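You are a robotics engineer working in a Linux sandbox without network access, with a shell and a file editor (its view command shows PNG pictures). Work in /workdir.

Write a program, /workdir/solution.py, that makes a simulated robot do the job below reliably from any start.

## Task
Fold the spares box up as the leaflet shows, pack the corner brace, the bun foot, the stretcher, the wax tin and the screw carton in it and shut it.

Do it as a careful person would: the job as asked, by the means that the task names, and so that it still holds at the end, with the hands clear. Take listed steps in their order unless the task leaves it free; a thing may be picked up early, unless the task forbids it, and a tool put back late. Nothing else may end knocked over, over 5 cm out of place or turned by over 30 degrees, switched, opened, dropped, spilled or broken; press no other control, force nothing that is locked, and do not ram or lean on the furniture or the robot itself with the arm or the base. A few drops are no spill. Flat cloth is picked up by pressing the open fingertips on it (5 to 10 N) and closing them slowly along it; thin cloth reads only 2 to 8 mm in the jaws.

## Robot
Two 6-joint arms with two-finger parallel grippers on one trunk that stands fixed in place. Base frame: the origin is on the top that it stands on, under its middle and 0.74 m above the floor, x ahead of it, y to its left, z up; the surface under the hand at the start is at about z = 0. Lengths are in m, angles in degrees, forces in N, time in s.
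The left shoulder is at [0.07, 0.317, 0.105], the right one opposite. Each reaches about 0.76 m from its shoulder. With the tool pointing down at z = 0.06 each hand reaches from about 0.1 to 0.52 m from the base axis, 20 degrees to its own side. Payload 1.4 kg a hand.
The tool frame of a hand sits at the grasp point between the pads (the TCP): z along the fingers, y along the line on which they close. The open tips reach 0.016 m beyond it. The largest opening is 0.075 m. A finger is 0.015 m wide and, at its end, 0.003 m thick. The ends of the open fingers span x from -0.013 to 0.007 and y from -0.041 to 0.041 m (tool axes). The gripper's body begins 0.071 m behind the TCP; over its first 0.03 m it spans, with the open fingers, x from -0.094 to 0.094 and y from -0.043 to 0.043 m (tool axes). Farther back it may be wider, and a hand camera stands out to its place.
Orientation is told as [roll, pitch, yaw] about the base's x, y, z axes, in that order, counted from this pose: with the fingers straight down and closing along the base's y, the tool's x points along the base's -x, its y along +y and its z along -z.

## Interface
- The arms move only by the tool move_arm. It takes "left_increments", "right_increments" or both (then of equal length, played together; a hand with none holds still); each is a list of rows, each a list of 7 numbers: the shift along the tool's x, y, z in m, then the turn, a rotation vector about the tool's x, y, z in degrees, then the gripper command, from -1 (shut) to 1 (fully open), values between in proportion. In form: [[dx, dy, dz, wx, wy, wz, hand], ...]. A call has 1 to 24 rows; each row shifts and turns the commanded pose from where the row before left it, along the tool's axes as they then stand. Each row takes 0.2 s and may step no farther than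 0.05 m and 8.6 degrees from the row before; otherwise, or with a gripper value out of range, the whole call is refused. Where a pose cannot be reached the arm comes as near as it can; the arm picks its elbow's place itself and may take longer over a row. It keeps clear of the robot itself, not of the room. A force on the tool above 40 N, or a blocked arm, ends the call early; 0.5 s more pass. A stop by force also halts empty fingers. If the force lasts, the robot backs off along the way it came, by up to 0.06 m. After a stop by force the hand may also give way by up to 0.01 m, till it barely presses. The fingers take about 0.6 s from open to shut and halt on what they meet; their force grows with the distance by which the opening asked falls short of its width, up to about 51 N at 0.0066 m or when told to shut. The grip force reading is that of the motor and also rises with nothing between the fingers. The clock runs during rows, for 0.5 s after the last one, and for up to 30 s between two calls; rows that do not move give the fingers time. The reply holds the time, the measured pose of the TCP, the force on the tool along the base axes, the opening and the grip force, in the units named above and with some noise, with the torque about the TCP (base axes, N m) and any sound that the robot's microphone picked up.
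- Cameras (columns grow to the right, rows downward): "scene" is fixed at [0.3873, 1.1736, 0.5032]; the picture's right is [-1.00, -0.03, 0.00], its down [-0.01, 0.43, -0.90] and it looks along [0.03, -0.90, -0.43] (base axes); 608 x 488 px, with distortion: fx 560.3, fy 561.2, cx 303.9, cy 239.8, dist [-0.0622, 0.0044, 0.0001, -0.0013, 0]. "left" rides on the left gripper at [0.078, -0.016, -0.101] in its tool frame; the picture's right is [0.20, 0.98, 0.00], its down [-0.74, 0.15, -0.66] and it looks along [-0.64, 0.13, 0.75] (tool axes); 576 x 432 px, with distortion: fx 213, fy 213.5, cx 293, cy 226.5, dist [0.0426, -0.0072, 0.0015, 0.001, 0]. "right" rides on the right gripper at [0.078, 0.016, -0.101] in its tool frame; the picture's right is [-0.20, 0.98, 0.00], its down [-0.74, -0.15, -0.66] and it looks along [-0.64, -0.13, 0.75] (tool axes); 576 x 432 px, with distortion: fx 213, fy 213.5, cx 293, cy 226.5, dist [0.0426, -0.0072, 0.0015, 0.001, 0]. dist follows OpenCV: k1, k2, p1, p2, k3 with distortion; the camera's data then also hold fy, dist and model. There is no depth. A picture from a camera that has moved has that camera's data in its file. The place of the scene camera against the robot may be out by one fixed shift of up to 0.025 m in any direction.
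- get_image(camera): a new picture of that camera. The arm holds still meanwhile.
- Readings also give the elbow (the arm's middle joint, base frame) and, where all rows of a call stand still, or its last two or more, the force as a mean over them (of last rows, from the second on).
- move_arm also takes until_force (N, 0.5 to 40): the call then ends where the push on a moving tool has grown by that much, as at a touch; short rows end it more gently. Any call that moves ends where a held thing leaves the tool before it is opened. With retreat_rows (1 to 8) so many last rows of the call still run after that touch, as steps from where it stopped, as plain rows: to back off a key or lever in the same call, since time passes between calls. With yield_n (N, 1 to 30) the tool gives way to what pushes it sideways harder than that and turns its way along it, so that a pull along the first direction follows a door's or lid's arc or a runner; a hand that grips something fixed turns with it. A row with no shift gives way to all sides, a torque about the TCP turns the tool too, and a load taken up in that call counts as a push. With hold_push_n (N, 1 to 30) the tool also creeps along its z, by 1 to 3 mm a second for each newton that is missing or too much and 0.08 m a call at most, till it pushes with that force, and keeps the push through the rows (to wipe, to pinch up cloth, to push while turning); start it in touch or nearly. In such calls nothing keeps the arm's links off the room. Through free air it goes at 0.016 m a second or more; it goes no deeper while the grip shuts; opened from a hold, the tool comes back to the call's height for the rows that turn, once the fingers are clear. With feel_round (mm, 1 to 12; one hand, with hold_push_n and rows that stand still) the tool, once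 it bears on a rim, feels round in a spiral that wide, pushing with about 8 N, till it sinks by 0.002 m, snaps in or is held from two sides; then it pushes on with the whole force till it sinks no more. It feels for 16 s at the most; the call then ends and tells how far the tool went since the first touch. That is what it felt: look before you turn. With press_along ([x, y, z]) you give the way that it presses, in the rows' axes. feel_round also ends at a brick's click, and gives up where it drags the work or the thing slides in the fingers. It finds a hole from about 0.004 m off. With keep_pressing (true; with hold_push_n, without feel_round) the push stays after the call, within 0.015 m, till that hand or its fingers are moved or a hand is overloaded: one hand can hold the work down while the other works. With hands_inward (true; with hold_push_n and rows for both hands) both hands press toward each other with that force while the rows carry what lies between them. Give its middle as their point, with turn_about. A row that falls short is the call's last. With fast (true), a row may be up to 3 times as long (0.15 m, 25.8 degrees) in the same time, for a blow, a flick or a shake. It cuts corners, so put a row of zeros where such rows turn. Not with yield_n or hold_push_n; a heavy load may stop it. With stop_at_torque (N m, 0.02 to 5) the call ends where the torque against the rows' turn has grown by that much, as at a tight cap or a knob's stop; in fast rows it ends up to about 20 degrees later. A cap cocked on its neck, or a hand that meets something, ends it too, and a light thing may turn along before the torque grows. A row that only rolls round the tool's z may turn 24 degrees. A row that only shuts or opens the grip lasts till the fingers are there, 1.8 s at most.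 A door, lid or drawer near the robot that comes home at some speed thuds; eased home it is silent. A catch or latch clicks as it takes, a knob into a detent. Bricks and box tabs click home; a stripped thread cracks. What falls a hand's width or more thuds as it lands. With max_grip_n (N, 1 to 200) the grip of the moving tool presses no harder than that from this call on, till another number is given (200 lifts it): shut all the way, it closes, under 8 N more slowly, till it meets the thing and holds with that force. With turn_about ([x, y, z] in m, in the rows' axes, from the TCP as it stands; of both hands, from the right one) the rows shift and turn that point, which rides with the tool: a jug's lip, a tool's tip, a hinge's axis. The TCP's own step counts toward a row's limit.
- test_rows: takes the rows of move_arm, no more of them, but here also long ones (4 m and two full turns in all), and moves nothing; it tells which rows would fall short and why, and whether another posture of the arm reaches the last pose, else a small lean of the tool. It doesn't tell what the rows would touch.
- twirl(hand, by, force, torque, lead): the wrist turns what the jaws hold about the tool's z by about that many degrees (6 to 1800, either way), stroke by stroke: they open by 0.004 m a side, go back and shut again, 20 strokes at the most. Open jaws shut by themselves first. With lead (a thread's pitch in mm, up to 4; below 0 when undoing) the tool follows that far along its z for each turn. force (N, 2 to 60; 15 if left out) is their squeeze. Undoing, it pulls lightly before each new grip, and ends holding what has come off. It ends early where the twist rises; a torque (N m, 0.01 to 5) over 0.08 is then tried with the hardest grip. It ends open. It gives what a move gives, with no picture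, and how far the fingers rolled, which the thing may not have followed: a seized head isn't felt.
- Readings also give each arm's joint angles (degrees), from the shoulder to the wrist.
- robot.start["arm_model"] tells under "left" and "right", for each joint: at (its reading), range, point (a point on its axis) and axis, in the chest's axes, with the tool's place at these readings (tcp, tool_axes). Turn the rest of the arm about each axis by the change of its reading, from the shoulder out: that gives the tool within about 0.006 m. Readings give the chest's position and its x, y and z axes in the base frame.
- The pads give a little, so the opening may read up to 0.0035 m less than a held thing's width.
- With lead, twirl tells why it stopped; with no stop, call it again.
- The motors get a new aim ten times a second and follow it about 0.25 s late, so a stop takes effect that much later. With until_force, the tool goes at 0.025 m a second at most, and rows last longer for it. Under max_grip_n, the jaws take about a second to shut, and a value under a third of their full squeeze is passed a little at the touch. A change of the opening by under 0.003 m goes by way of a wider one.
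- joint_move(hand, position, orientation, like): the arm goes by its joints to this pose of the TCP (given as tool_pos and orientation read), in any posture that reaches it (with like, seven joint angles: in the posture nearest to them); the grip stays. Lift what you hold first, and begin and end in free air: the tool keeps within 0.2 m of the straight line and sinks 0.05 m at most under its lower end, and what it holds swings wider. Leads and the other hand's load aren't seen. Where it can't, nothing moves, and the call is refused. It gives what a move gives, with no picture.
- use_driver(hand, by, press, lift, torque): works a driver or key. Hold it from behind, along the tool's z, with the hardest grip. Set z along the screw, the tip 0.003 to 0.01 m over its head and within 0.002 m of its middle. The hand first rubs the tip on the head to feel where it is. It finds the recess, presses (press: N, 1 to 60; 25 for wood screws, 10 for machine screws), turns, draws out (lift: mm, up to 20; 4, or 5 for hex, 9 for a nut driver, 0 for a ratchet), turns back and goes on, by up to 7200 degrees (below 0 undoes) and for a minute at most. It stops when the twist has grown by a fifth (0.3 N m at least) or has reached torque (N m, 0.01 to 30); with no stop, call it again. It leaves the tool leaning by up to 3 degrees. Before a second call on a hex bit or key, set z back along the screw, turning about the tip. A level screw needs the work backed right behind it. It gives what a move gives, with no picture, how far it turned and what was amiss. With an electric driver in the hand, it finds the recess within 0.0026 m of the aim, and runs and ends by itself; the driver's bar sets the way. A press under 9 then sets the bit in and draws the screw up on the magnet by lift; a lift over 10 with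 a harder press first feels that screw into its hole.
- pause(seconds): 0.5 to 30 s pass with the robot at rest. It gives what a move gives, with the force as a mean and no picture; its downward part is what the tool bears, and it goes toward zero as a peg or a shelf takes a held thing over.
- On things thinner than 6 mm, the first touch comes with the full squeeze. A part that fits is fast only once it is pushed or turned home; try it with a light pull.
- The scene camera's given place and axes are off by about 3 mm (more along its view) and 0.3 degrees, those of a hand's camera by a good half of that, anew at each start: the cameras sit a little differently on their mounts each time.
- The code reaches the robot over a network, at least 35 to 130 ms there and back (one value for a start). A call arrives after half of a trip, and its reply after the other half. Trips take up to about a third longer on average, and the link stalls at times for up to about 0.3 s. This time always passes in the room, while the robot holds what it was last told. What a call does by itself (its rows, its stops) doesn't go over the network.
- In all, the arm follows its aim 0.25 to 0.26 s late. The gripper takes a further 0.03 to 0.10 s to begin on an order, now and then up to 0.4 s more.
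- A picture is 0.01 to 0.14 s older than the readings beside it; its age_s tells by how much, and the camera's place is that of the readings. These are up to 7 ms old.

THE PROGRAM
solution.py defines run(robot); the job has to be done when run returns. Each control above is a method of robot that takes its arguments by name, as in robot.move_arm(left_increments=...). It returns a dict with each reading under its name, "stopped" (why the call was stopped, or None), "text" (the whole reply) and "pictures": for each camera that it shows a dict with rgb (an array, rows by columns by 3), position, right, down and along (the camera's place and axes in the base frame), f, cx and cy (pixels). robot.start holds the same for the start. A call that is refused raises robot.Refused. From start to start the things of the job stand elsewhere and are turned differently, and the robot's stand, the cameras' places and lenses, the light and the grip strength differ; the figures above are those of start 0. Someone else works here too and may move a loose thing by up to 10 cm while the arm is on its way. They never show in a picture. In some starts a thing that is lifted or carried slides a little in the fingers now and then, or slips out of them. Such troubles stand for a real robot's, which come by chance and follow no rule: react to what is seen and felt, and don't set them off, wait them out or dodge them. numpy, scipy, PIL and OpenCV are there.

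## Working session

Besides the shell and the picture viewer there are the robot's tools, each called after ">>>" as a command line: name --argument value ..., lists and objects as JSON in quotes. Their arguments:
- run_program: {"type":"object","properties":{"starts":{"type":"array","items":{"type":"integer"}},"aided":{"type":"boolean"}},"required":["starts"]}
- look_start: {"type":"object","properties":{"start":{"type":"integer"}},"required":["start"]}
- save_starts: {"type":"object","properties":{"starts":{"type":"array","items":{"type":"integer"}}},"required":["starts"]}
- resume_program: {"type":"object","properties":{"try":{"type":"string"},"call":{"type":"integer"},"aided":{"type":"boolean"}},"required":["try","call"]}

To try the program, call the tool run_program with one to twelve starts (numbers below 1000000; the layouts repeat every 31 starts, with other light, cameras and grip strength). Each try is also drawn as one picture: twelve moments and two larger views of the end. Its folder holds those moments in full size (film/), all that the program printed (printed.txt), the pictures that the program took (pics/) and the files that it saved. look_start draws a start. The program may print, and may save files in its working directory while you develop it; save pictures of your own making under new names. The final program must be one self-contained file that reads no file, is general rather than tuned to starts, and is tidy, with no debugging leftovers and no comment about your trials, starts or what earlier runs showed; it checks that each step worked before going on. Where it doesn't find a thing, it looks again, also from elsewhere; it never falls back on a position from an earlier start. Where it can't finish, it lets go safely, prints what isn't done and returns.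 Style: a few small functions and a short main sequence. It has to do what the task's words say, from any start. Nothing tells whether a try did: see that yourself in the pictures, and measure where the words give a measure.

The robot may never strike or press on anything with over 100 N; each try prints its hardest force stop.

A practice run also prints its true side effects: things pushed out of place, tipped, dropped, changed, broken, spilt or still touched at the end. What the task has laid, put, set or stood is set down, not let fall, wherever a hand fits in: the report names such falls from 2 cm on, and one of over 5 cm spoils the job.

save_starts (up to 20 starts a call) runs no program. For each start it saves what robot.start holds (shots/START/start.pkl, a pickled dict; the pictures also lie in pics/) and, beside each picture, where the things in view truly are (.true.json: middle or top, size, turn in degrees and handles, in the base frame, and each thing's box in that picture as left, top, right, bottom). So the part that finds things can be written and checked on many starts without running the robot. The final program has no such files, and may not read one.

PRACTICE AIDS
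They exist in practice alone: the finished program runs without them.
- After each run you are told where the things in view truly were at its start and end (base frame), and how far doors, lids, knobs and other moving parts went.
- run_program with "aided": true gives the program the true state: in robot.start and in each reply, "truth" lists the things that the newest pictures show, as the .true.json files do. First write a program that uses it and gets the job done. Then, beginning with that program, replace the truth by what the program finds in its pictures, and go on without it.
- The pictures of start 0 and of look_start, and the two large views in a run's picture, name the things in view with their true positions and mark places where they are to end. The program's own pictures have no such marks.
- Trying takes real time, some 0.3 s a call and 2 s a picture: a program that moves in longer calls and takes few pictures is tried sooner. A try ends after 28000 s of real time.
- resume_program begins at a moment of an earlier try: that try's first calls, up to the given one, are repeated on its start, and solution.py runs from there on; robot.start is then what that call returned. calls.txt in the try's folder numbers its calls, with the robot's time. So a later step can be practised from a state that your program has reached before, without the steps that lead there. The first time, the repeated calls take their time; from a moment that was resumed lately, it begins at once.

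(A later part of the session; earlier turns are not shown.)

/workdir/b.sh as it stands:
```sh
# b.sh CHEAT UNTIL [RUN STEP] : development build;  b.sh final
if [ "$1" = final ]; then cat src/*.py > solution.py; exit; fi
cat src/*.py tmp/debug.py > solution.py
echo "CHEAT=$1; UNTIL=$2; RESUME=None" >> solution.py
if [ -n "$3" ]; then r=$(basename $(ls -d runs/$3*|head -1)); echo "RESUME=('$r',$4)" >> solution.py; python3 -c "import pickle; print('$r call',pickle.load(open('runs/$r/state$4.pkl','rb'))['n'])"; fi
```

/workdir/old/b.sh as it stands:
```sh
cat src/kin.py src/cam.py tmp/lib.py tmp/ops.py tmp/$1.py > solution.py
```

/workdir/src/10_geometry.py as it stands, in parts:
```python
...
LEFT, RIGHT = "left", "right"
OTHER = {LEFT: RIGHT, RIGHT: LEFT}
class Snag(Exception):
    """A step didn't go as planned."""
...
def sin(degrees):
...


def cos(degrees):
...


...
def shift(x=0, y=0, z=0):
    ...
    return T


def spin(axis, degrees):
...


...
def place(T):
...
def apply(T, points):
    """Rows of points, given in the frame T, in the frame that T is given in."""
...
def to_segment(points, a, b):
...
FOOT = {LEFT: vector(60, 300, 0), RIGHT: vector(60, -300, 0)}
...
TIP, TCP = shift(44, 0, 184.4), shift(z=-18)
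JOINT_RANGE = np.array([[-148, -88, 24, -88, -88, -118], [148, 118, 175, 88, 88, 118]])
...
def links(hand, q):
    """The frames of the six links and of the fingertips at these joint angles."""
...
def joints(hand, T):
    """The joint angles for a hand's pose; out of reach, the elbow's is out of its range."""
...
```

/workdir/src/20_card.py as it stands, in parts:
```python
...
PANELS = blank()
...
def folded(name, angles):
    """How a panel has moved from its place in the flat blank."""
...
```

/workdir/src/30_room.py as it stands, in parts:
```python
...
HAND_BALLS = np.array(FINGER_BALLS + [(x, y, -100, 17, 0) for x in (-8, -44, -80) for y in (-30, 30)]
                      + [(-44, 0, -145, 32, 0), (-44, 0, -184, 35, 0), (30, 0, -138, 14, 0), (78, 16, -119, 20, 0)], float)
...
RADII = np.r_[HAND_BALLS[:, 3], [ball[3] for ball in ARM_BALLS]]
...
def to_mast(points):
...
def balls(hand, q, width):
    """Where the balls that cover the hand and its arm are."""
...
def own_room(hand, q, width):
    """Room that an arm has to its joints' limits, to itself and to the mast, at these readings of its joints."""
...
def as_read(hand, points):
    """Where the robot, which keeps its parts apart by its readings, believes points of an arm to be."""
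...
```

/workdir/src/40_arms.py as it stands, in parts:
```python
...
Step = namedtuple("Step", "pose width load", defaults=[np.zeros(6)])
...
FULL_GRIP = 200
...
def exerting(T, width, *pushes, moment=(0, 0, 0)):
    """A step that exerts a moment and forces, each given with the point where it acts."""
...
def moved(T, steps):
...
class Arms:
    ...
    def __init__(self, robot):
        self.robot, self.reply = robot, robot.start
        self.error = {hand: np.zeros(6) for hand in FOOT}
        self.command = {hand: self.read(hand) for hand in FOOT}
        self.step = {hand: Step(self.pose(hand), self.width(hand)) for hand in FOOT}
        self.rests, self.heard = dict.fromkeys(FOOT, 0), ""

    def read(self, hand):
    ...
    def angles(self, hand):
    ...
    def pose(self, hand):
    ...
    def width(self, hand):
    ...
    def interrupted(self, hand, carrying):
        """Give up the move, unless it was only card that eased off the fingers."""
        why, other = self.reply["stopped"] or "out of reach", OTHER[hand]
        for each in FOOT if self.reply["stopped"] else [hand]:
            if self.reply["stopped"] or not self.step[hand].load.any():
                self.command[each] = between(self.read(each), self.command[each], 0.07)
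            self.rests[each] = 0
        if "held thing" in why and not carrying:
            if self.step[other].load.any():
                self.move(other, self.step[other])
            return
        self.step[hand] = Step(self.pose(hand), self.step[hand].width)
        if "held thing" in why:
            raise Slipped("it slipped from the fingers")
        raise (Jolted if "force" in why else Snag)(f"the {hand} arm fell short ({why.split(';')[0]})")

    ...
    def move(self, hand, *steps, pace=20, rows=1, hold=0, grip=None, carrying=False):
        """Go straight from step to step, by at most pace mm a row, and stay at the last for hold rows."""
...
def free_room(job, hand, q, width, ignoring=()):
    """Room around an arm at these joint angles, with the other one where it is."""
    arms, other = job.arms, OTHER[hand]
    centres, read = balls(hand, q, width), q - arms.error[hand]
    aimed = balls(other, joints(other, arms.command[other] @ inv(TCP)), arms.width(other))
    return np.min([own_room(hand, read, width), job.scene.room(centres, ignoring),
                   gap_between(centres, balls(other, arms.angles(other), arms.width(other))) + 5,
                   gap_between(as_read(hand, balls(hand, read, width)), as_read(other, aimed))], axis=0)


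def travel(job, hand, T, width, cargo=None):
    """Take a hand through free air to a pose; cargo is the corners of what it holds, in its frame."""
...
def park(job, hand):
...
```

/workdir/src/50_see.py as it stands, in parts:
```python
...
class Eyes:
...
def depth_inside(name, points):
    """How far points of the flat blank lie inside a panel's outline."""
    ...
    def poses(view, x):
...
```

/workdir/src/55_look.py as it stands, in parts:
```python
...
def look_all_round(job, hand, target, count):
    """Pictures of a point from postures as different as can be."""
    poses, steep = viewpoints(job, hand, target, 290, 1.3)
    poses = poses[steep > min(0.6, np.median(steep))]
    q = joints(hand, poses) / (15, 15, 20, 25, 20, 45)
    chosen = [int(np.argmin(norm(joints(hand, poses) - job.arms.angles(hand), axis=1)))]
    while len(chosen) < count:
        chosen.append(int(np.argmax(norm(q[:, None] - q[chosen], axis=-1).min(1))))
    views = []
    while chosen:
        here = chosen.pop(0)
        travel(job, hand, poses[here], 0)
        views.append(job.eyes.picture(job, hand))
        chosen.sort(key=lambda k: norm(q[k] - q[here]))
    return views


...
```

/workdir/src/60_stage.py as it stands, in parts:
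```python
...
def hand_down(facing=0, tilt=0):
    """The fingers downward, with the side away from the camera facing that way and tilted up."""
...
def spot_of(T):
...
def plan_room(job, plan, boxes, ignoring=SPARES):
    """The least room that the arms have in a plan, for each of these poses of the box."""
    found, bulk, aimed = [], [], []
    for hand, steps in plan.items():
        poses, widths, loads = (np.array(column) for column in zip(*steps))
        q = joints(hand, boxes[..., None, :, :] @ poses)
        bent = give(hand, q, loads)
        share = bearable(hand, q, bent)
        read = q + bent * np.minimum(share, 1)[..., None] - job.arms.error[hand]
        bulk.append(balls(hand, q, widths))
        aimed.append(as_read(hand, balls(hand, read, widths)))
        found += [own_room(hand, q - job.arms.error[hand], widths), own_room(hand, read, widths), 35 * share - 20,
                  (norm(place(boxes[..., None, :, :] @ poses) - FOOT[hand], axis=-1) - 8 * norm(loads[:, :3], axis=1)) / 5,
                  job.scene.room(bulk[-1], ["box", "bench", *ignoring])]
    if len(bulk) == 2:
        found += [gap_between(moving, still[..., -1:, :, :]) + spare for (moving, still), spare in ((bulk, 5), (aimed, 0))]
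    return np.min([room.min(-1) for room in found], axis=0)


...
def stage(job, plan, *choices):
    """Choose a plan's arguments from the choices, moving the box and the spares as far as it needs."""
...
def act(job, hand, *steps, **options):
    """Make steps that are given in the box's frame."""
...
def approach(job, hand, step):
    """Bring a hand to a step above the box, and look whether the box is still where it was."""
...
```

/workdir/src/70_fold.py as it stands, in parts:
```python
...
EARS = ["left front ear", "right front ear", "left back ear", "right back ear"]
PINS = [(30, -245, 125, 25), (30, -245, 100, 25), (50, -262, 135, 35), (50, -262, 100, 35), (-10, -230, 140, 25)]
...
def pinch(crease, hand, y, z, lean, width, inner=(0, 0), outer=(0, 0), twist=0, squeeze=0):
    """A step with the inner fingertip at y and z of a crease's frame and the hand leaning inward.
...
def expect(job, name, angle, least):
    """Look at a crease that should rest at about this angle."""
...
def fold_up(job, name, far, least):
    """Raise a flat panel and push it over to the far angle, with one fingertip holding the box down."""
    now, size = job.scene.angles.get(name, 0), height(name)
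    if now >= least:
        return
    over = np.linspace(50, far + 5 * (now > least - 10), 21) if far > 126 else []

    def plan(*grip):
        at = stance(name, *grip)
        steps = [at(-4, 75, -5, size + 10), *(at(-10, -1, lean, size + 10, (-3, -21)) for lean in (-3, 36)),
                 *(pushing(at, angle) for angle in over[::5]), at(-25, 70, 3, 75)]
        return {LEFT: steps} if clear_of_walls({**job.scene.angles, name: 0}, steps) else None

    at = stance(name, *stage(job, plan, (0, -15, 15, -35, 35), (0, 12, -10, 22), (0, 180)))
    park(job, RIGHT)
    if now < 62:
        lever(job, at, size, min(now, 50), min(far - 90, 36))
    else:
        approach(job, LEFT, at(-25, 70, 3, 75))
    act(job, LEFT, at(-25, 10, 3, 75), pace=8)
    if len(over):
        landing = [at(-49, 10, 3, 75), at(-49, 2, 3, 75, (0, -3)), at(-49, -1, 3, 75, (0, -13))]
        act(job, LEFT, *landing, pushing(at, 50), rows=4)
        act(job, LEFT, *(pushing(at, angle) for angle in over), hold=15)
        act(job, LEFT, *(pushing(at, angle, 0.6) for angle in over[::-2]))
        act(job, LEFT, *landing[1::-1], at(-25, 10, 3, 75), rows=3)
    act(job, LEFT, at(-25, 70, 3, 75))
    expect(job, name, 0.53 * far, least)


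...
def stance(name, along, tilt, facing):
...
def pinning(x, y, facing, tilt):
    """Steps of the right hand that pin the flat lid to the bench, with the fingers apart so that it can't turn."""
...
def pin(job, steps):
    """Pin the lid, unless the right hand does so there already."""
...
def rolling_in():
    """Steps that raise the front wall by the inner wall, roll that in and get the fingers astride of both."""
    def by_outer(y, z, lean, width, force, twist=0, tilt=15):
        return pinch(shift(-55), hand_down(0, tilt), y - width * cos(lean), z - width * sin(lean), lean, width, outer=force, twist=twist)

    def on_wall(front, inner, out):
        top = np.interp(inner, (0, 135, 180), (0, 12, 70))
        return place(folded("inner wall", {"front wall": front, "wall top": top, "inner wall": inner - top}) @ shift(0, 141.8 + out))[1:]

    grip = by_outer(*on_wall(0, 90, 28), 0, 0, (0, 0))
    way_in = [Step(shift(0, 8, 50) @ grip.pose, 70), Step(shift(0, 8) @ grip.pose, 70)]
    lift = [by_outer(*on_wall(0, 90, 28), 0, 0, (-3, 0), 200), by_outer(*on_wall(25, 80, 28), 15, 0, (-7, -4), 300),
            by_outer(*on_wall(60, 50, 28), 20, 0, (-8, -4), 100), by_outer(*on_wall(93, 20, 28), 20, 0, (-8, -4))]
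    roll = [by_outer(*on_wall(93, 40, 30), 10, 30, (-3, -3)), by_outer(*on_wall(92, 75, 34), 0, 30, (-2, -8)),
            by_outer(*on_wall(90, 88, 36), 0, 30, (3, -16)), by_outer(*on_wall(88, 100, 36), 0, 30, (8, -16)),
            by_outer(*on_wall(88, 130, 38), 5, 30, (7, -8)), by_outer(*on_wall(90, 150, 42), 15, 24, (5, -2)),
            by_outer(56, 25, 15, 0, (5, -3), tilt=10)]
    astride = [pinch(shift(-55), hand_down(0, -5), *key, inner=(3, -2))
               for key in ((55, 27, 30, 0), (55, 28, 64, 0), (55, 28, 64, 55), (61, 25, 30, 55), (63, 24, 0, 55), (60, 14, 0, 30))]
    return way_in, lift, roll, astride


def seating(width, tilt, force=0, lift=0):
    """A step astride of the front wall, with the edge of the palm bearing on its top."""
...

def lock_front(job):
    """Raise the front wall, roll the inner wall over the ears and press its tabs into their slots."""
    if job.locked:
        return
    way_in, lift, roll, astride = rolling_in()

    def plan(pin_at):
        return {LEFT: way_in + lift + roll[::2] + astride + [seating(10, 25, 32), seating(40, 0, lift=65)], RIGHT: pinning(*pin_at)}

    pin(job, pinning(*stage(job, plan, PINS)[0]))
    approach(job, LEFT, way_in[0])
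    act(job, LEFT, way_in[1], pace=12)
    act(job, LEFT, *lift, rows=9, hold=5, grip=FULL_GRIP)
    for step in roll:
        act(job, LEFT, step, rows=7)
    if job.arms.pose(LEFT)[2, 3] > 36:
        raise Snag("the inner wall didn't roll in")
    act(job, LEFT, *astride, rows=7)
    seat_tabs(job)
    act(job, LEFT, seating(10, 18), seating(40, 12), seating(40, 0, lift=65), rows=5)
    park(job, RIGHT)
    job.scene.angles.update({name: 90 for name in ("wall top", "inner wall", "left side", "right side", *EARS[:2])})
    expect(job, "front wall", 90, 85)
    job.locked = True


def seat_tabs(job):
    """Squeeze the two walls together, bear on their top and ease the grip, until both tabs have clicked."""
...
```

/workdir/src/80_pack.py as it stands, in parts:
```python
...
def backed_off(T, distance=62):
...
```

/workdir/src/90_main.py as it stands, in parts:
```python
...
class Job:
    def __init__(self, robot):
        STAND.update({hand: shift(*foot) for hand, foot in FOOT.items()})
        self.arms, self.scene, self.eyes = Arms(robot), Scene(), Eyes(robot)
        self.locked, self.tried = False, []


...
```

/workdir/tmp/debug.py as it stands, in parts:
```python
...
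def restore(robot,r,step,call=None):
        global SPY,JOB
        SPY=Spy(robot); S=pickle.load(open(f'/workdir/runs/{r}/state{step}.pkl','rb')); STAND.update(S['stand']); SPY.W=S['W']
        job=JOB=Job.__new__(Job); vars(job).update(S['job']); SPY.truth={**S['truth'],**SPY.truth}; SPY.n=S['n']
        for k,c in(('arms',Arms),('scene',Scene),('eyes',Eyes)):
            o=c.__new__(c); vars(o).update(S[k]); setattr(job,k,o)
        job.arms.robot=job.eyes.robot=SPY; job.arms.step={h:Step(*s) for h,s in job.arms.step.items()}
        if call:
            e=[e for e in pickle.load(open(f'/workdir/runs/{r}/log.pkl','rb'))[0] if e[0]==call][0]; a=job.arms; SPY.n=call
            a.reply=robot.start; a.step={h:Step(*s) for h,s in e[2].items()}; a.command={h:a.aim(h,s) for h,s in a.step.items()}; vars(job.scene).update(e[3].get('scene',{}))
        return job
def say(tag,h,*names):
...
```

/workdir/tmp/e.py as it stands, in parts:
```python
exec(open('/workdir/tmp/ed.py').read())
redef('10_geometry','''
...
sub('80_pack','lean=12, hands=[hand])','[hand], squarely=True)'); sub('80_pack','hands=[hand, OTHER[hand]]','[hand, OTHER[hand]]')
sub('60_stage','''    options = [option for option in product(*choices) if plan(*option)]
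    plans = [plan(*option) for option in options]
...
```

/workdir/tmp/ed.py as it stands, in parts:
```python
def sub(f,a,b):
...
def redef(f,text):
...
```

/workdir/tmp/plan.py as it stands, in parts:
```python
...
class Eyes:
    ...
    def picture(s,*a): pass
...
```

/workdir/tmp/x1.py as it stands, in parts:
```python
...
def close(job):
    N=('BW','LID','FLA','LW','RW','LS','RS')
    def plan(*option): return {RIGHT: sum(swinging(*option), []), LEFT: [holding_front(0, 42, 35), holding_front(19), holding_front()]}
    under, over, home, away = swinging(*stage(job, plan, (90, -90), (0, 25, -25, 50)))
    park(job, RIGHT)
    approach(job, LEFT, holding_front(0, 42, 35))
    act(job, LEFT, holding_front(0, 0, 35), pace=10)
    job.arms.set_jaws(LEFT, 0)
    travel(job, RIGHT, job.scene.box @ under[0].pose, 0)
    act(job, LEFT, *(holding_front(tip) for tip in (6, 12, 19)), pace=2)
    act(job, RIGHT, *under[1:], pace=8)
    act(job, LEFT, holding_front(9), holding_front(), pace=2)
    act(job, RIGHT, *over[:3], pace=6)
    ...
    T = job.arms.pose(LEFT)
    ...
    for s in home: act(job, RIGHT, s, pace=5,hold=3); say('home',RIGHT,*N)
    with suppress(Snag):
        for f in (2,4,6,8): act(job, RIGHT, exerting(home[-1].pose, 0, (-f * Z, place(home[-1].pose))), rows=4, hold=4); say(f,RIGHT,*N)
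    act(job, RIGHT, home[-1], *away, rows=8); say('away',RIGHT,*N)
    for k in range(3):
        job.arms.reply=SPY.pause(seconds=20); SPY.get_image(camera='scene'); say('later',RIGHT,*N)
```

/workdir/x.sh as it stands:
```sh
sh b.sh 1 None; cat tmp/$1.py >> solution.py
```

View /workdir/tmp/a.png

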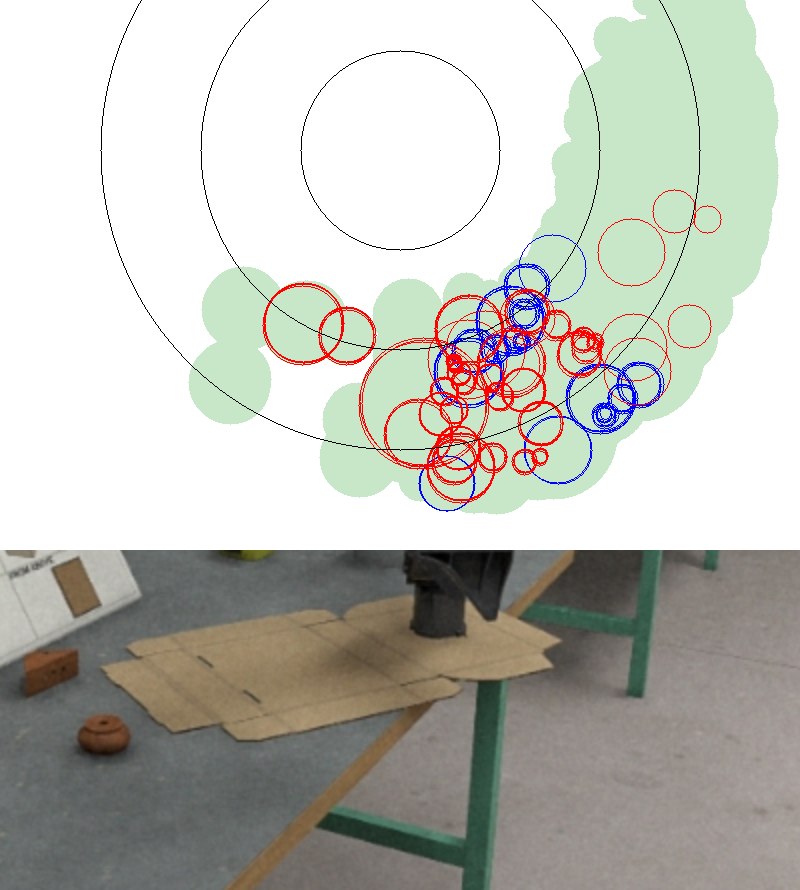

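```bash
cd /workdir; cat > tmp/e1.py <<'EOF'
exec(open('/workdir/tmp/ed.py').read())
sub('70_fold','''by_outer(*on_wall(88, 100, 36), 0, 30, (8, -16)),
            by_outer(*on_wall(88, 130, 38), 5, 30, (7, -8)), by_outer(*on_wall(90, 150, 42), 15, 24, (5, -2)),
            by_outer(56, 25, 15, 0, (5, -3), tilt=10)]
    astride = [pinch(shift(-55), hand_down(0, -5), *key, inner=(3, -2))
               for key in ((55, 27, 30, 0), (55, 28, 64, 0), (55, 28, 64, 55), (61, 25, 30, 55), (63, 24, 0, 55), (60, 14, 0, 30))]
''','''by_outer(*on_wall(88, 100, 36), 0, 30, (8, -16)),
            by_outer(45, 43, 0, 0, (4, -11), tilt=10)]
    astride = [pinch(shift(-57), hand_down(0, 5), *key) for key in
               ((44, 43, 40, 0, (3, -11)), (44, 43, 40, 56, (3, -11)), (44, 43, 0, 56, (3, -11)), (45, 37, 0, 46, (5, -10)),
                (50, 27, 0, 40, (6, -7)), (58, 21, 0, 32, (5, -3)), (60, 14, 0, 30, (3, -2)))]
''')
sub('70_fold','pose(LEFT)[2, 3] > 36:','pose(LEFT)[2, 3] > 53:')
sub('70_fold','''    at = stance(name, *stage(job, plan, (0, -15, 15, -35, 35), (0, 12, -10, 22), (0, 180)))''',
'''    full_height = [x for x in (0, -15, 15, -35, 35) if depth_inside(name, apply(PANELS[name].crease, [(1.2 * x, size - 1, 0)])) > 0]
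    at = stance(name, *stage(job, plan, full_height, (0, 12, -10, 22), (0, 180)))''')
redef('30_room','''def own_room(hand, q, width, refused):
    """Room that an arm has to its joints' limits, to the robot's body and to postures refused before, at these readings of its joints."""
    centres, count = as_read(hand, balls(hand, q, width)), len(HAND_BALLS)
    shoulder, elbow = (as_read(hand, place(T)[..., None, :]) for T in links(hand, q)[1:3])
    own_base, other_base = (to_segment(centres, FOOT[each], FOOT[each] + 105 * Z) for each in (hand, OTHER[hand]))
    camera = np.arange(len(RADII)) == count - 1
    itself = np.minimum(own_base - 65 - 30 * camera, to_segment(centres, shoulder, elbow) - 52) - RADII
    body = np.minimum(to_mast(centres) - 6, other_base - 115) - RADII
    limits = 3 * np.minimum((q - JOINT_RANGE[0]) * (1, 1, 0.4, 1, 1, 1), JOINT_RANGE[1] - q)
    return np.min([limits.min(-1), itself[..., :count].min(-1), body.min(-1), *(2 * norm(q - each, axis=-1) - 20 for each in refused)], axis=0)
''')
sub('40_arms','''        self.rests, self.heard = dict.fromkeys(FOOT, 0), ""''','''        self.refused = {hand: [] for hand in FOOT}
        self.rests, self.heard = dict.fromkeys(FOOT, 0), ""''')
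sub('40_arms','''        for each in FOOT if self.reply["stopped"] else [hand]:''','''        if "robot's body" in self.reply["text"]:
            self.refused[hand].append(joints(hand, self.command[hand] @ inv(TCP)))
        for each in FOOT if self.reply["stopped"] else [hand]:''')
sub('40_arms','own_room(hand, read, width),','own_room(hand, read, width, arms.refused[hand]),')
sub('60_stage','''        found += [own_room(hand, q - job.arms.error[hand], widths), own_room(hand, read, widths), 35 * share - 20,
                  (norm(''','''        found += [own_room(hand, each, widths, job.arms.refused[hand]) for each in (q - job.arms.error[hand], read)]
        found += [35 * share - 20, (norm(''')
sub('55_look','''        travel(job, hand, poses[here], 0)
        views.append(job.eyes.picture(job, hand))
''','''        with suppress(Snag):
            travel(job, hand, poses[here], 0)
            views.append(job.eyes.picture(job, hand))
''')
sub('debug',"job.arms.robot=job.eyes.robot=SPY;","vars(job.arms).setdefault('refused',{h:[] for h in FOOT}); job.arms.robot=job.eyes.robot=SPY;")
sub('/off',"    job.arms.step={h:Step","    vars(job.arms).setdefault('refused',{h:[] for h in FOOT}); job.arms.step={h:Step")
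EOF
python3 tmp/e1.py; sh b.sh 1 10 086_start6 9
```

```text
086_start6 call 239
```

>>> resume_program --try "086_start6" --call 239 --aided true

```text
start 6: the program ran to its end; ended at 596 s after 18 calls; force stops 0; side effects: spares inner is still touched; spares lid is still touched; picture: runs/087_start6/film.png
truly, at the start (base frame, m): spares box middle [0.28, 0.348, 0.002], turned 151.0 degrees; corner brace middle [0.375, 0.608, 0.016], turned -49.0 degrees; spares box inside top [0.279, 0.346, 0.003], turned 151.0 degrees; bun foot middle [0.585, 0.419, 0.014], turned -146.0 degrees; stretcher middle [0.566, 0.662, 0.011], turned -163.0 degrees; wax tin middle [0.316, -0.171, 0.011], turned -132.0 degrees; screw carton middle [0.223, -0.184, 0.013], turned -130.0 degrees; spares box right front ear middle [0.221, 0.505, 0.002], turned to -0.0 degrees (shut 90.0, open 0.0); spares box right side middle [0.168, 0.409, 0.002], turned to 0.0 degrees (shut 90.0, open 0.0); spares box front wall middle [0.332, 0.444, 0.002], turned to -0.0 degrees (shut 90.0, open 0.0); spares box wall top middle [0.346, 0.469, 0.002], turned to -0.0 degrees (shut 90.0, open 0.0); tape measure middle [0.198, -0.071, 0.019], turned -49.0 degrees; spares box inner wall middle [0.36, 0.494, 0.002], turned to -0.0 degrees (shut 90.0, open 0.0); spares box right back ear middle [0.116, 0.313, 0.002], turned to 0.0 degrees (shut 90.0, open 0.0); spares box back wall middle [0.227, 0.252, 0.002], turned to -0.0 degrees (shut 90.0, open 0.0); leaflet middle [0.522, 0.025, 0.133], turned -131.0 degrees
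truly, at the end (base frame, m): spares box middle [0.352, 0.289, 0.002], turned 136.0 degrees; corner brace middle [0.375, 0.608, 0.016], turned -49.0 degrees; spares box inside top [0.35, 0.288, 0.003], turned 136.0 degrees; bun foot middle [0.585, 0.419, 0.014], turned -146.0 degrees; stretcher middle [0.566, 0.662, 0.011], turned -163.0 degrees; wax tin middle [0.316, -0.171, 0.011], turned -132.0 degrees; screw carton middle [0.223, -0.184, 0.013], turned -130.0 degrees; spares box right front ear middle [0.355, 0.398, 0.028], turned to 89.6 degrees (shut 90.0, open 0.0); spares box lid middle [0.203, 0.135, 0.001], turned to 0.9 degrees (shut 90.0, open 0.0); spares box inner wall middle [0.401, 0.34, 0.036], turned to 125.8 degrees (shut 90.0, open 0.0); spares box front wall middle [0.41, 0.35, 0.027], turned to 89.8 degrees (shut 90.0, open 0.0); spares box wall top middle [0.409, 0.348, 0.056], turned to 30.0 degrees (shut 90.0, open 0.0); spares box lid flap middle [0.133, 0.063, 0.002], turned to 0.2 degrees (shut 90.0, open 0.0); spares box right side middle [0.278, 0.36, 0.028], turned to 88.1 degrees (shut 90.0, open 0.0); spares box left lid wing middle [0.284, 0.051, 0.002], turned to 0.2 degrees (shut 90.0, open 0.0); spares box right back ear middle [0.243, 0.282, 0.029], turned to 90.1 degrees (shut 90.0, open 0.0)
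truly, parts that move: spares box right front ear turns from 90 (shut) to 0 (open) degrees: -0 at the start, -9 to 136.4 on the way, 89.6 at the end; spares box right side turns from 90 (shut) to 0 (open) degrees: 0 at the start, 0 to 138.9 on the way, 88.1 at the end; spares box front wall turns from 90 (shut) to 0 (open) degrees: -0 at the start, -0.4 to 90.8 on the way, 89.8 at the end; spares box wall top turns from 90 (shut) to 0 (open) degrees: -0 at the start, -2 to 36.9 on the way, 30 at the end; spares box inner wall turns from 90 (shut) to 0 (open) degrees: -0 at the start, -0.1 to 127.4 on the way, 125.8 at the end; spares box right back ear turns from 90 (shut) to 0 (open) degrees: 0 at the start, -9 to 167.9 on the way, 90.1 at the end; spares box back wall turns from 90 (shut) to 0 (open) degrees: -0 at the start, -3.2 to 1.2 on the way, -0 at the end; spares box left front ear turns from 90 (shut) to 0 (open) degrees: -0 at the start, -21.3 to 138.5 on the way, 89.6 at the end
|9@239 ((30,-245,125,25),) FAILED lock the front wall the fingers aren't astride of the front wall
```

```bash
cd /workdir; python3 tmp/lg.py 87 247 264 "front wall" "wall top" "inner wall" "right side" | cut -c1-150 | sed 's/lock_front//'
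```

```text
247  l cmd -56 74 85 is -53 123 68 drot 1 -1 0 w 0 3 F 0 9 1 box 206 213 4 13.9 8.5 82.8 80.1
248  l cmd -56 74 85 is -54 69 87 drot 1 -1 0 w 0 3 F 1 5 6 box 206 213 4 90.8 -2.0 22.8 75.9
249  l cmd -56 49 79 is -59 38 73 drot 3 0 0 w 30 30 F 0 1 2 box 206 213 4 90.0 4.2 63.3 76.4
250  l cmd -56 36 68 is -58 33 63 drot 1 1 0 w 30 30 F 0 2 4 box 206 213 4 90.3 5.9 81.5 77.5
251  l cmd -56 35 62 is -59 36 56 drot 0 1 0 w 30 29 F 1 -1 11 box 206 213 4 89.6 7.4 92.1 78.9
252  l cmd -56 37 55 is -60 39 51 drot 0 1 0 w 30 29 F 0 -7 12 box 206 213 4 89.5 9.0 99.7 80.3
253  l cmd -56 48 43 is -59 54 46 drot -2 0 0 w 0 0 F 0 -2 11 box 206 213 4 89.5 11.4 105.1 81.5
254  l cmd -57 77 14 is -59 47 53 drot 5 0 -1 w 30 51 F 2 -10 20 box 205 214 4 86.4 7.9 112.5 84.4
255  l cmd -58 76 14 is -60 56 28 drot 4 0 -1 w 30 29 F 0 -7 8 box 206 214 4 90.5 35.7 127.4 88.0
256  l cmd -58 76 14 is -60 56 27 drot 3 0 -1 w 30 29 F 2 -6 10 box 206 214 4 90.4 36.9 126.4 88.1
257 seat_tabs l cmd -59 82 12 is -64 63 20 drot 4 1 1 w 0 0 F -1 -3 4 box 206 214 4 89.8 30.0 125.8 88.1
```

```bash
cd /workdir; cat > tmp/x2.py <<'EOF'
def tips(tag):
    B=SPY.pose('spares box'); a=JOB.arms; A=SPY.angles(1); f=lambda x:' '.join('%d'%round(v) for v in np.ravel(x)); T=inv(B)@a.pose(LEFT); w=a.width(LEFT)
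    print(tag,'in',f(place(T@shift(0,-w/2))[1:]),'out',f(place(T@shift(0,w/2))[1:]),'F',f((np.array(a.reply['left_contact_force'])@B[:3,:3])[1:]),'g',f(a.reply['left_finger_force']),f([A.get(n,-1) for n in ('front wall','wall top','inner wall')]),'STOP'*bool(a.reply['stopped']))
def run(robot):
    job=restore(robot,'086_start6',9)
    way_in, lift, roll, astride = rolling_in()
    pin(job, pinning(*PINS[0]))
    approach(job, LEFT, way_in[0])
    act(job, LEFT, way_in[1], pace=12)
    act(job, LEFT, *lift, rows=9, hold=5, grip=FULL_GRIP)
    for step in roll:
        act(job, LEFT, step, rows=7)
    tips(f'roll {SPY.n}')
    for key in ((44,43,20,0,(3,-11)),(44, 43, 40, 0, (3, -11)),(44, 43, 40, 20, (3, -11)),(44, 43, 40, 40, (3, -11)), (44, 43, 40, 56, (3, -11)),(44, 43, 20, 56, (3, -11)), (44, 43, 0, 56, (3, -11))):
        act(job,LEFT,pinch(shift(-57), hand_down(0, 5), *key),rows=4); tips(key[:4])
EOF
sh x.sh x2
```

```text
(no output)
```

>>> resume_program --try "086_start6" --call 239 --aided true

```text
start 6: the program ran to its end; ended at 589 s after 21 calls; force stops 0; side effects: spares inner is still touched; spares lid is still touched; picture: runs/088_start6/film.png
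truly, at the start (base frame, m): spares box middle [0.28, 0.348, 0.002], turned 151.0 degrees; corner brace middle [0.375, 0.608, 0.016], turned -49.0 degrees; spares box inside top [0.279, 0.346, 0.003], turned 151.0 degrees; bun foot middle [0.585, 0.419, 0.014], turned -146.0 degrees; stretcher middle [0.566, 0.662, 0.011], turned -163.0 degrees; wax tin middle [0.316, -0.171, 0.011], turned -132.0 degrees; screw carton middle [0.223, -0.184, 0.013], turned -130.0 degrees; spares box right front ear middle [0.221, 0.505, 0.002], turned to -0.0 degrees (shut 90.0, open 0.0); spares box right side middle [0.168, 0.409, 0.002], turned to 0.0 degrees (shut 90.0, open 0.0); spares box front wall middle [0.332, 0.444, 0.002], turned to -0.0 degrees (shut 90.0, open 0.0); spares box wall top middle [0.346, 0.469, 0.002], turned to -0.0 degrees (shut 90.0, open 0.0); tape measure middle [0.198, -0.071, 0.019], turned -49.0 degrees; spares box inner wall middle [0.36, 0.494, 0.002], turned to -0.0 degrees (shut 90.0, open 0.0); spares box right back ear middle [0.116, 0.313, 0.002], turned to 0.0 degrees (shut 90.0, open 0.0); spares box back wall middle [0.227, 0.252, 0.002], turned to -0.0 degrees (shut 90.0, open 0.0); leaflet middle [0.522, 0.025, 0.133], turned -131.0 degrees
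truly, at the end (base frame, m): spares box middle [0.352, 0.29, 0.002], turned 136.0 degrees; corner brace middle [0.375, 0.608, 0.016], turned -49.0 degrees; spares box inside top [0.351, 0.288, 0.004], turned 136.0 degrees; bun foot middle [0.585, 0.419, 0.014], turned -146.0 degrees; stretcher middle [0.566, 0.662, 0.011], turned -163.0 degrees; screw carton middle [0.223, -0.184, 0.013], turned -130.0 degrees; spares box lid middle [0.203, 0.136, 0.001], turned to 1.2 degrees (shut 90.0, open 0.0); spares box right front ear middle [0.355, 0.4, 0.029], turned to 89.5 degrees (shut 90.0, open 0.0); spares box right side middle [0.278, 0.362, 0.028], turned to 85.0 degrees (shut 90.0, open 0.0); spares box inner wall middle [0.399, 0.337, 0.04], turned to 120.9 degrees (shut 90.0, open 0.0); spares box lid flap middle [0.133, 0.064, 0.002], turned to 0.2 degrees (shut 90.0, open 0.0); spares box wall top middle [0.411, 0.35, 0.056], turned to 19.4 degrees (shut 90.0, open 0.0); spares box front wall middle [0.411, 0.35, 0.027], turned to 89.7 degrees (shut 90.0, open 0.0); spares box left lid wing middle [0.285, 0.052, 0.002], turned to 0.2 degrees (shut 90.0, open 0.0); spares box right back ear middle [0.242, 0.284, 0.03], turned to 90.1 degrees (shut 90.0, open 0.0); spares box back wall middle [0.276, 0.211, 0.002], turned to -1.6 degrees (shut 90.0, open 0.0)
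truly, parts that move: spares box right front ear turns from 90 (shut) to 0 (open) degrees: -0 at the start, -0 to 91 on the way, 89.5 at the end; spares box right side turns from 90 (shut) to 0 (open) degrees: 0 at the start, 0 to 85 on the way, 85 at the end; spares box front wall turns from 90 (shut) to 0 (open) degrees: -0 at the start, -0.1 to 90.7 on the way, 89.7 at the end; spares box wall top turns from 90 (shut) to 0 (open) degrees: -0 at the start, -1.9 to 19.4 on the way, 19.4 at the end; spares box inner wall turns from 90 (shut) to 0 (open) degrees: -0 at the start, -0 to 120.9 on the way, 120.9 at the end; spares box right back ear turns from 90 (shut) to 0 (open) degrees: 0 at the start, 0 to 90.1 on the way, 90.1 at the end; spares box back wall turns from 90 (shut) to 0 (open) degrees: -0 at the start, -1.6 to -0 on the way, -1.6 at the end; spares box left front ear turns from 90 (shut) to 0 (open) degrees: 77.8 at the start, 77.8 to 77.8 on the way, 77.8 at the end
roll 253 in 55 45 out 55 45 F -4 12 g 42 90 12 106 
(44, 43, 20, 0) in 53 43 out 53 43 F 1 8 g 41 90 12 108 
(44, 43, 40, 0) in 47 37 out 47 37 F 0 8 g 41 91 11 112 
(44, 43, 40, 20) in 34 24 out 50 36 F -2 4 g 0 90 10 115 
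(44, 43, 40, 40) in 20 16 out 53 37 F -5 3 g 0 90 10 117 
(44, 43, 40, 56) in 8 10 out 56 37 F -8 2 g 0 90 11 118 
(44, 43, 20, 56) in 3 26 out 58 36 F -10 5 g 0 90 14 120 
(44, 43, 0, 56) in 7 41 out 62 33 F -11 9 g 0 90 19 121
```

```bash
cd /workdir; cat > tmp/e1.py <<'EOF'
exec(open('/workdir/tmp/ed.py').read())
sub('70_fold','by_outer(45, 43, 0, 0, (4, -11), tilt=10)]','by_outer(46, 45, 0, 0, (3, -7), tilt=10)]')
sub('70_fold','((44, 43, 40, 0, (3, -11)), (44, 43, 40, 56, (3, -11)), (44, 43, 0, 56, (3, -11)), (45, 37, 0, 46, (5, -10)),',
'((46, 45, 54, 0, (2, -6)), (46, 45, 54, 56, (2, -6)), (46, 43, 0, 56, (3, -8)), (46, 37, 0, 46, (5, -10)),')
sub('x2','''    for key in ((44,43,20''','''    for k,st in enumerate(astride): act(job,LEFT,st,rows=7); tips(k)
    seat_tabs(job); tips('end'); return
    for key in ((44,43,20''')
EOF
python3 tmp/e1.py; sh x.sh x2
```

```text
(no output)
```

>>> resume_program --try "086_start6" --call 239 --aided true

```text
start 6: the program ran to its end; ended at 610 s after 26 calls; force stops 0; side effects: spares front is still touched; spares lid is still touched; spares roll is still touched; picture: runs/089_start6/film.png
truly, at the start (base frame, m): spares box middle [0.28, 0.348, 0.002], turned 151.0 degrees; corner brace middle [0.375, 0.608, 0.016], turned -49.0 degrees; spares box inside top [0.279, 0.346, 0.003], turned 151.0 degrees; bun foot middle [0.585, 0.419, 0.014], turned -146.0 degrees; stretcher middle [0.566, 0.662, 0.011], turned -163.0 degrees; wax tin middle [0.316, -0.171, 0.011], turned -132.0 degrees; screw carton middle [0.223, -0.184, 0.013], turned -130.0 degrees; spares box right front ear middle [0.221, 0.505, 0.002], turned to -0.0 degrees (shut 90.0, open 0.0); spares box right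 side middle [0.168, 0.409, 0.002], turned to 0.0 degrees (shut 90.0, open 0.0); spares box front wall middle [0.332, 0.444, 0.002], turned to -0.0 degrees (shut 90.0, open 0.0); spares box wall top middle [0.346, 0.469, 0.002], turned to -0.0 degrees (shut 90.0, open 0.0); tape measure middle [0.198, -0.071, 0.019], turned -49.0 degrees; spares box inner wall middle [0.36, 0.494, 0.002], turned to -0.0 degrees (shut 90.0, open 0.0); spares box right back ear middle [0.116, 0.313, 0.002], turned to 0.0 degrees (shut 90.0, open 0.0); spares box back wall middle [0.227, 0.252, 0.002], turned to -0.0 degrees (shut 90.0, open 0.0); leaflet middle [0.522, 0.025, 0.133], turned -131.0 degrees
truly, at the end (base frame, m): spares box middle [0.355, 0.287, 0.002], turned 135.0 degrees; corner brace middle [0.375, 0.608, 0.016], turned -49.0 degrees; spares box inside top [0.354, 0.286, 0.003], turned 135.0 degrees; bun foot middle [0.585, 0.419, 0.014], turned -146.0 degrees; stretcher middle [0.566, 0.662, 0.011], turned -163.0 degrees; wax tin middle [0.316, -0.171, 0.011], turned -132.0 degrees; screw carton middle [0.223, -0.184, 0.013], turned -130.0 degrees; spares box right front ear middle [0.361, 0.395, 0.027], turned to 89.6 degrees (shut 90.0, open 0.0); spares box lid middle [0.204, 0.135, 0.001], turned to 1.1 degrees (shut 90.0, open 0.0); spares box inner wall middle [0.41, 0.342, 0.027], turned to 90.6 degrees (shut 90.0, open 0.0); spares box front wall middle [0.414, 0.347, 0.027], turned to 89.5 degrees (shut 90.0, open 0.0); spares box wall top middle [0.412, 0.345, 0.053], turned to 89.9 degrees (shut 90.0, open 0.0); spares box lid flap middle [0.134, 0.064, 0.002], turned to 0.2 degrees (shut 90.0, open 0.0); spares box left lid wing middle [0.285, 0.05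, 0.002], turned to 0.2 degrees (shut 90.0, open 0.0); spares box right side middle [0.283, 0.359, 0.028], turned to 89.2 degrees (shut 90.0, open 0.0); spares box back wall middle [0.278, 0.209, 0.002], turned to -1.4 degrees (shut 90.0, open 0.0)
truly, parts that move: spares box right front ear turns from 90 (shut) to 0 (open) degrees: -0 at the start, -0 to 91 on the way, 89.6 at the end; spares box right side turns from 90 (shut) to 0 (open) degrees: 0 at the start, 0 to 89.2 on the way, 89.2 at the end; spares box front wall turns from 90 (shut) to 0 (open) degrees: -0 at the start, -0.1 to 90.7 on the way, 89.5 at the end; spares box wall top turns from 90 (shut) to 0 (open) degrees: -0 at the start, -1.9 to 89.9 on the way, 89.9 at the end; spares box inner wall turns from 90 (shut) to 0 (open) degrees: -0 at the start, -0 to 125.9 on the way, 90.6 at the end; spares box right back ear turns from 90 (shut) to 0 (open) degrees: 0 at the start, 0 to 90.1 on the way, 90.1 at the end; spares box back wall turns from 90 (shut) to 0 (open) degrees: -0 at the start, -1.4 to -0 on the way, -1.4 at the end; spares box left front ear turns from 90 (shut) to 0 (open) degrees: 77.8 at the start, 77.8 to 90 on the way, 89.6 at the end
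roll 253 in 55 48 out 55 48 F -2 7 g 41 90 10 104 
0 in 52 46 out 52 46 F 1 5 g 41 90 10 105 
1 in 46 38 out 80 83 F -1 3 g 0 90 11 111 
2 in 49 35 out 105 35 F -4 3 g 2 90 10 114 
3 in 52 32 out 98 32 F -5 6 g 2 90 13 116 
4 in 55 27 out 96 28 F -6 4 g 2 90 17 119 
5 in 58 26 out 91 26 F -6 4 g 2 90 19 121 
6 in 60 20 out 90 20 F -3 5 g 2 90 22 126 
!265 ['heard: click, click']
end in 74 17 out 85 17 F -1 34 g 3 90 90 91
```

```bash
cd /workdir; cat > tmp/e1.py <<'EOF'
exec(open('/workdir/tmp/ed.py').read())
redef('70_fold','''def rolling_in(angles):
    """Steps that raise the front wall by the inner wall, tip that inward, get the fingers astride of both and roll it in."""
    def by_outer(y, z, lean, width, force=(0, 0), twist=0):
        return pinch(shift(-55), hand_down(0, 15), y - width * cos(lean), z - width * sin(lean), lean, width, outer=force, twist=twist)

    def on_wall(front, inner, out):
        top = np.interp(inner, (0, 135), (0, 12))
        return place(folded("inner wall", {"front wall": front, "wall top": top, "inner wall": inner - top}) @ shift(0, 141.8 + out))[1:]

    now = angles.get("front wall", 0)
    y, z = on_wall(now, angles["inner wall"], 18)[0], on_wall(now, 90 - now, 28)[1]
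    way_in = [by_outer(y + 35, z + lift, 0, 70) for lift in (50, 0)]
    lift = [by_outer(*on_wall(now, 90 - now, 28), 0, 0, (-3, 0), 200)]
    lift += [by_outer(*on_wall(front, inner, 28), lean, 0, (-8, -4), twist)
             for front, inner, lean, twist in ((25, 80, 15, 300), (60, 50, 20, 100), (93, 20, 20, 0)) if front > now]
    roll = [by_outer(*on_wall(93, 40, 30), 10, 30, (-3, -3)), by_outer(*on_wall(92, 75, 34), 0, 30, (-2, -8)),
            by_outer(*on_wall(90, 88, 36), 0, 30, (3, -16)), by_outer(*on_wall(88, 100, 36), 0, 30, (8, -16)), by_outer(46, 45, 0, 0, (3, -7))]
    roll += [pinch(shift(-57), hand_down(0, 5), *key) for key in
             ((46, 45, 54, 0, (2, -6)), (48, 46, 54, 56, (2, -6)), (46, 43, 0, 56, (3, -8)), (46, 37, 0, 46, (5, -10)),
              (50, 27, 0, 40, (6, -7)), (60, 14, 0, 30, (3, -2)))]
    return way_in, lift, roll


def lock_front(job):
    """Raise the front wall, roll the inner wall over the ears and press its tabs into their slots."""
    def plan(pin_at):
        return {LEFT: way_in + lift + roll + [seating(10, 25, 32), seating(40, 0, lift=65)], RIGHT: pinning(*pin_at)}

    if job.scene.angles.get("front wall", 0) > 85:
        return
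    way_in, lift, roll = rolling_in(job.scene.angles)
    pin(job, pinning(*stage(job, plan, PINS)[0]))
    approach(job, LEFT, way_in[0])
    job.unsure = ["front wall", "inner wall"]
    act(job, LEFT, way_in[1], pace=12)
    act(job, LEFT, *lift, rows=9, hold=5, grip=FULL_GRIP)
    for step in roll:
        act(job, LEFT, step, rows=7)
        if norm(place(job.arms.pose(LEFT)) - place(job.scene.box @ step.pose)) > 28:
            raise Snag("the inner wall didn't roll in")
    seat_tabs(job)
    job.unsure = ["front wall"]
    job.scene.angles.update({name: 90 for name in ("wall top", "inner wall", "left side", "right side", *EARS[:2])})
    act(job, LEFT, seating(10, 18), seating(40, 12), seating(40, 0, lift=65), rows=5)
    park(job, RIGHT)
    expect(job, "front wall", 90, 85)
''')
sub('90_main','self.locked, self.tried = False, []','self.tried, self.unsure = [], []')
EOF
python3 tmp/e1.py; cat > tmp/x3.py <<'EOF'
def run(robot):
    job=restore(robot,'086_start9',20,542); roll=90
    def prod(x, y, z, tilt, force=(0,0,0)):
        T=shift(x, y, z) @ hand_down(100, tilt) @ spin(Z, roll)
        return exerting(T, 0, (force, place(T)))
    def on_lid(back, lid, x): return place(folded("lid", {"back wall": back, "lid": lid}) @ shift(x, -243, -3))
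    def behind(back, lid, x, *more): return prod(*on_lid(back, lid, x), *more)
    def astride(lid, x, turn, width, inward=0):
        T = shift(*on_lid(90, lid, x)) @ spin(X, -115) @ spin(Y, -turn) @ shift(width / 2) @ spin(Z, 90)
        return exerting(T, width, (-inward * X, place(T)))
    def s(t): print(spot_of(SPY.pose('spares box')),end=' '); say(t,RIGHT,'BW','LID','LW','FLA')
    act(job, RIGHT, astride(68, 45, 22, 75), rows=6); s('ease')
    T = job.arms.pose(LEFT)
    job.arms.move(LEFT, Step(T, 13), hold=2)
    job.arms.move(LEFT, Step(backed_off(T), 13)); s('left off')
    for st in [astride(70, 30, -12, 75), astride(72, 30, -12, 0), behind(88, 72, 25, 60,(0,0,-3)), behind(86,76,25,57,(0,-1,-4)), behind(86,84,25,57,(0,-1,-4.5)), behind(90,92,25,54,(0,0,-6))]:
        act(job,RIGHT,st,pace=5,rows=6); s('home')
    act(job,RIGHT,behind(90,92,25,54),*moved(shift(0,-15,45),[behind(90,92,25,54)]),rows=8); s('off')
EOF
sh x.sh x3
```

```text
(no output)
```

>>> resume_program --try "086_start9" --call 542 --aided true

```text
start 9: the program ran to its end; ended at 1320 s after 10 calls; force stops 0; side effects: none; picture: runs/090_start9/film.png
truly, at the start (base frame, m): spares box middle [0.298, 0.292, 0.002], turned 148.0 degrees; corner brace middle [0.446, 0.502, 0.016], turned 102.0 degrees; spares box inside top [0.297, 0.29, 0.003], turned 148.0 degrees; bun foot middle [0.375, 0.575, 0.014], turned -26.0 degrees; stretcher middle [0.582, 0.545, 0.011], turned -96.0 degrees; wax tin middle [0.248, -0.187, 0.011], turned 151.0 degrees; screw carton middle [0.334, -0.248, 0.013], turned 13.0 degrees; spares box right front ear middle [0.247, 0.452, 0.002], turned to -0.0 degrees (shut 90.0, open 0.0); spares box right side middle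 [0.189, 0.358, 0.002], turned to 0.0 degrees (shut 90.0, open 0.0); tape measure middle [0.163, -0.106, 0.019], turned -49.0 degrees; spares box wall top middle [0.371, 0.41, 0.002], turned to -0.0 degrees (shut 90.0, open 0.0); spares box inner wall middle [0.385, 0.434, 0.002], turned to -0.0 degrees (shut 90.0, open 0.0); spares box front wall middle [0.355, 0.385, 0.002], turned to -0.0 degrees (shut 90.0, open 0.0); spares box right back ear middle [0.132, 0.265, 0.002], turned to 0.0 degrees (shut 90.0, open 0.0); spares box left lid wing middle [0.283, 0.045, 0.002], turned to 0.0 degrees (shut 90.0, open 0.0); spares box lid flap middle [0.132, 0.024, 0.002], turned to 0.0 degrees (shut 90.0, open 0.0)
truly, at the end (base frame, m): spares box middle [0.363, 0.301, 0.002], turned 142.0 degrees; corner brace middle [0.42, 0.308, 0.019], turned -39.0 degrees; spares box inside top [0.362, 0.299, 0.003], turned 142.0 degrees; bun foot middle [0.336, 0.355, 0.017], turned 26.0 degrees; stretcher middle [0.323, 0.253, 0.014], turned 142.0 degrees; spares box lid middle [0.36, 0.297, 0.049], turned to 92.0 degrees (shut 90.0, open 0.0); spares box right front ear middle [0.356, 0.409, 0.027], turned to 89.6 degrees (shut 90.0, open 0.0); spares box right side middle [0.283, 0.363, 0.027], turned to 89.5 degrees (shut 90.0, open 0.0); spares box left side middle [0.444, 0.238, 0.027], turned to 89.5 degrees (shut 90.0, open 0.0); spares box back wall middle [0.312, 0.234, 0.027], turned to 90.5 degrees (shut 90.0, open 0.0); spares box wall top middle [0.413, 0.365, 0.053], turned to 82.1 degrees (shut 90.0, open 0.0); spares box lid flap middle [0.407, 0.357, 0.025], turned to 96.2 degrees (shut 90.0, open 0.0); spares box inner wall middle [0.411, 0.362, 0.028],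 turned to 97.0 degrees (shut 90.0, open 0.0); spares box left front ear middle [0.47, 0.32, 0.027], turned to 89.6 degrees (shut 90.0, open 0.0); spares box front wall middle [0.415, 0.367, 0.027], turned to 89.5 degrees (shut 90.0, open 0.0); leaflet middle [0.504, 0.041, 0.133], turned -139.0 degrees
truly, parts that move: spares box right front ear turns from 90 (shut) to 0 (open) degrees: -0 at the start, -20.6 to 136.6 on the way, 89.6 at the end; spares box right side turns from 90 (shut) to 0 (open) degrees: 0 at the start, 0 to 143.7 on the way, 89.5 at the end; spares box wall top turns from 90 (shut) to 0 (open) degrees: -0 at the start, -1.3 to 88 on the way, 82.1 at the end; spares box inner wall turns from 90 (shut) to 0 (open) degrees: -0 at the start, -0 to 126.2 on the way, 97 at the end; spares box front wall turns from 90 (shut) to 0 (open) degrees: -0 at the start, -0.5 to 90.6 on the way, 89.5 at the end; spares box right back ear turns from 90 (shut) to 0 (open) degrees: 0 at the start, -20.5 to 167.3 on the way, 90.6 at the end; spares box left lid wing turns from 90 (shut) to 0 (open) degrees: 0 at the start, 0 to 115.1 on the way, 87.9 at the end; spares box lid flap turns from 90 (shut) to 0 (open) degrees: 0 at the start, 0 to 168 on the way, 96.2 at the end
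[204. 226.   8.] ease at 65 15 105 w 75 F 0 -3 2 LID56.0 LW94.4 FLA96.9
[205. 229.  10.] left off at 70 12 105 w 75 F -2 -1 1 LID56.1 LW86.8 FLA96.7
[207. 230.  10.] home at 69 -5 107 w 75 F 2 -4 0 BW90.5 LID61.9 LW87.0 FLA96.6
[203. 234.  11.] home at 43 1 106 w 0 F 1 -2 1 BW90.5 LID60.2 LW86.9 FLA96.5
[203. 233.  11.] home at 38 -5 78 w 0 F -1 0 2 BW90.5 LID72.8 LW87.3 FLA96.4
[203. 233.  11.] home at 35 -10 74 w 0 F 1 0 2 BW90.4 LID73.9 LW87.3 FLA96.4
[201. 235.  11.] home at 33 -12 53 w 0 F 0 -1 2 BW90.5 LID89.7 LW87.8 FLA96.2
[201. 235.  11.] home at 33 1 48 w 0 F 0 -4 7 BW90.5 LID92.0 LW87.9 FLA96.2
[201. 235.  11.] off at 31 -9 96 w 0 F 1 2 0 BW90.5 LID92.0 LW87.9
```

```bash
cd /workdir; python3 - <<'EOF'
exec(open('/workdir/tmp/ed.py').read())
sub('x3','behind(86,76,25,57,(0,-1,-4)), behind(86,84,25,57,(0,-1,-4.5)),','behind(86,73,25,57,(0,-2,-3.5)),behind(86,73,25,57,(0,-3,-3.5)),behind(86,73,25,57,(0,-4,-3.5)), behind(86,84,25,57,(0,-3,-4.5)),')
EOF
sh x.sh x3
```

```text
(no output)
```

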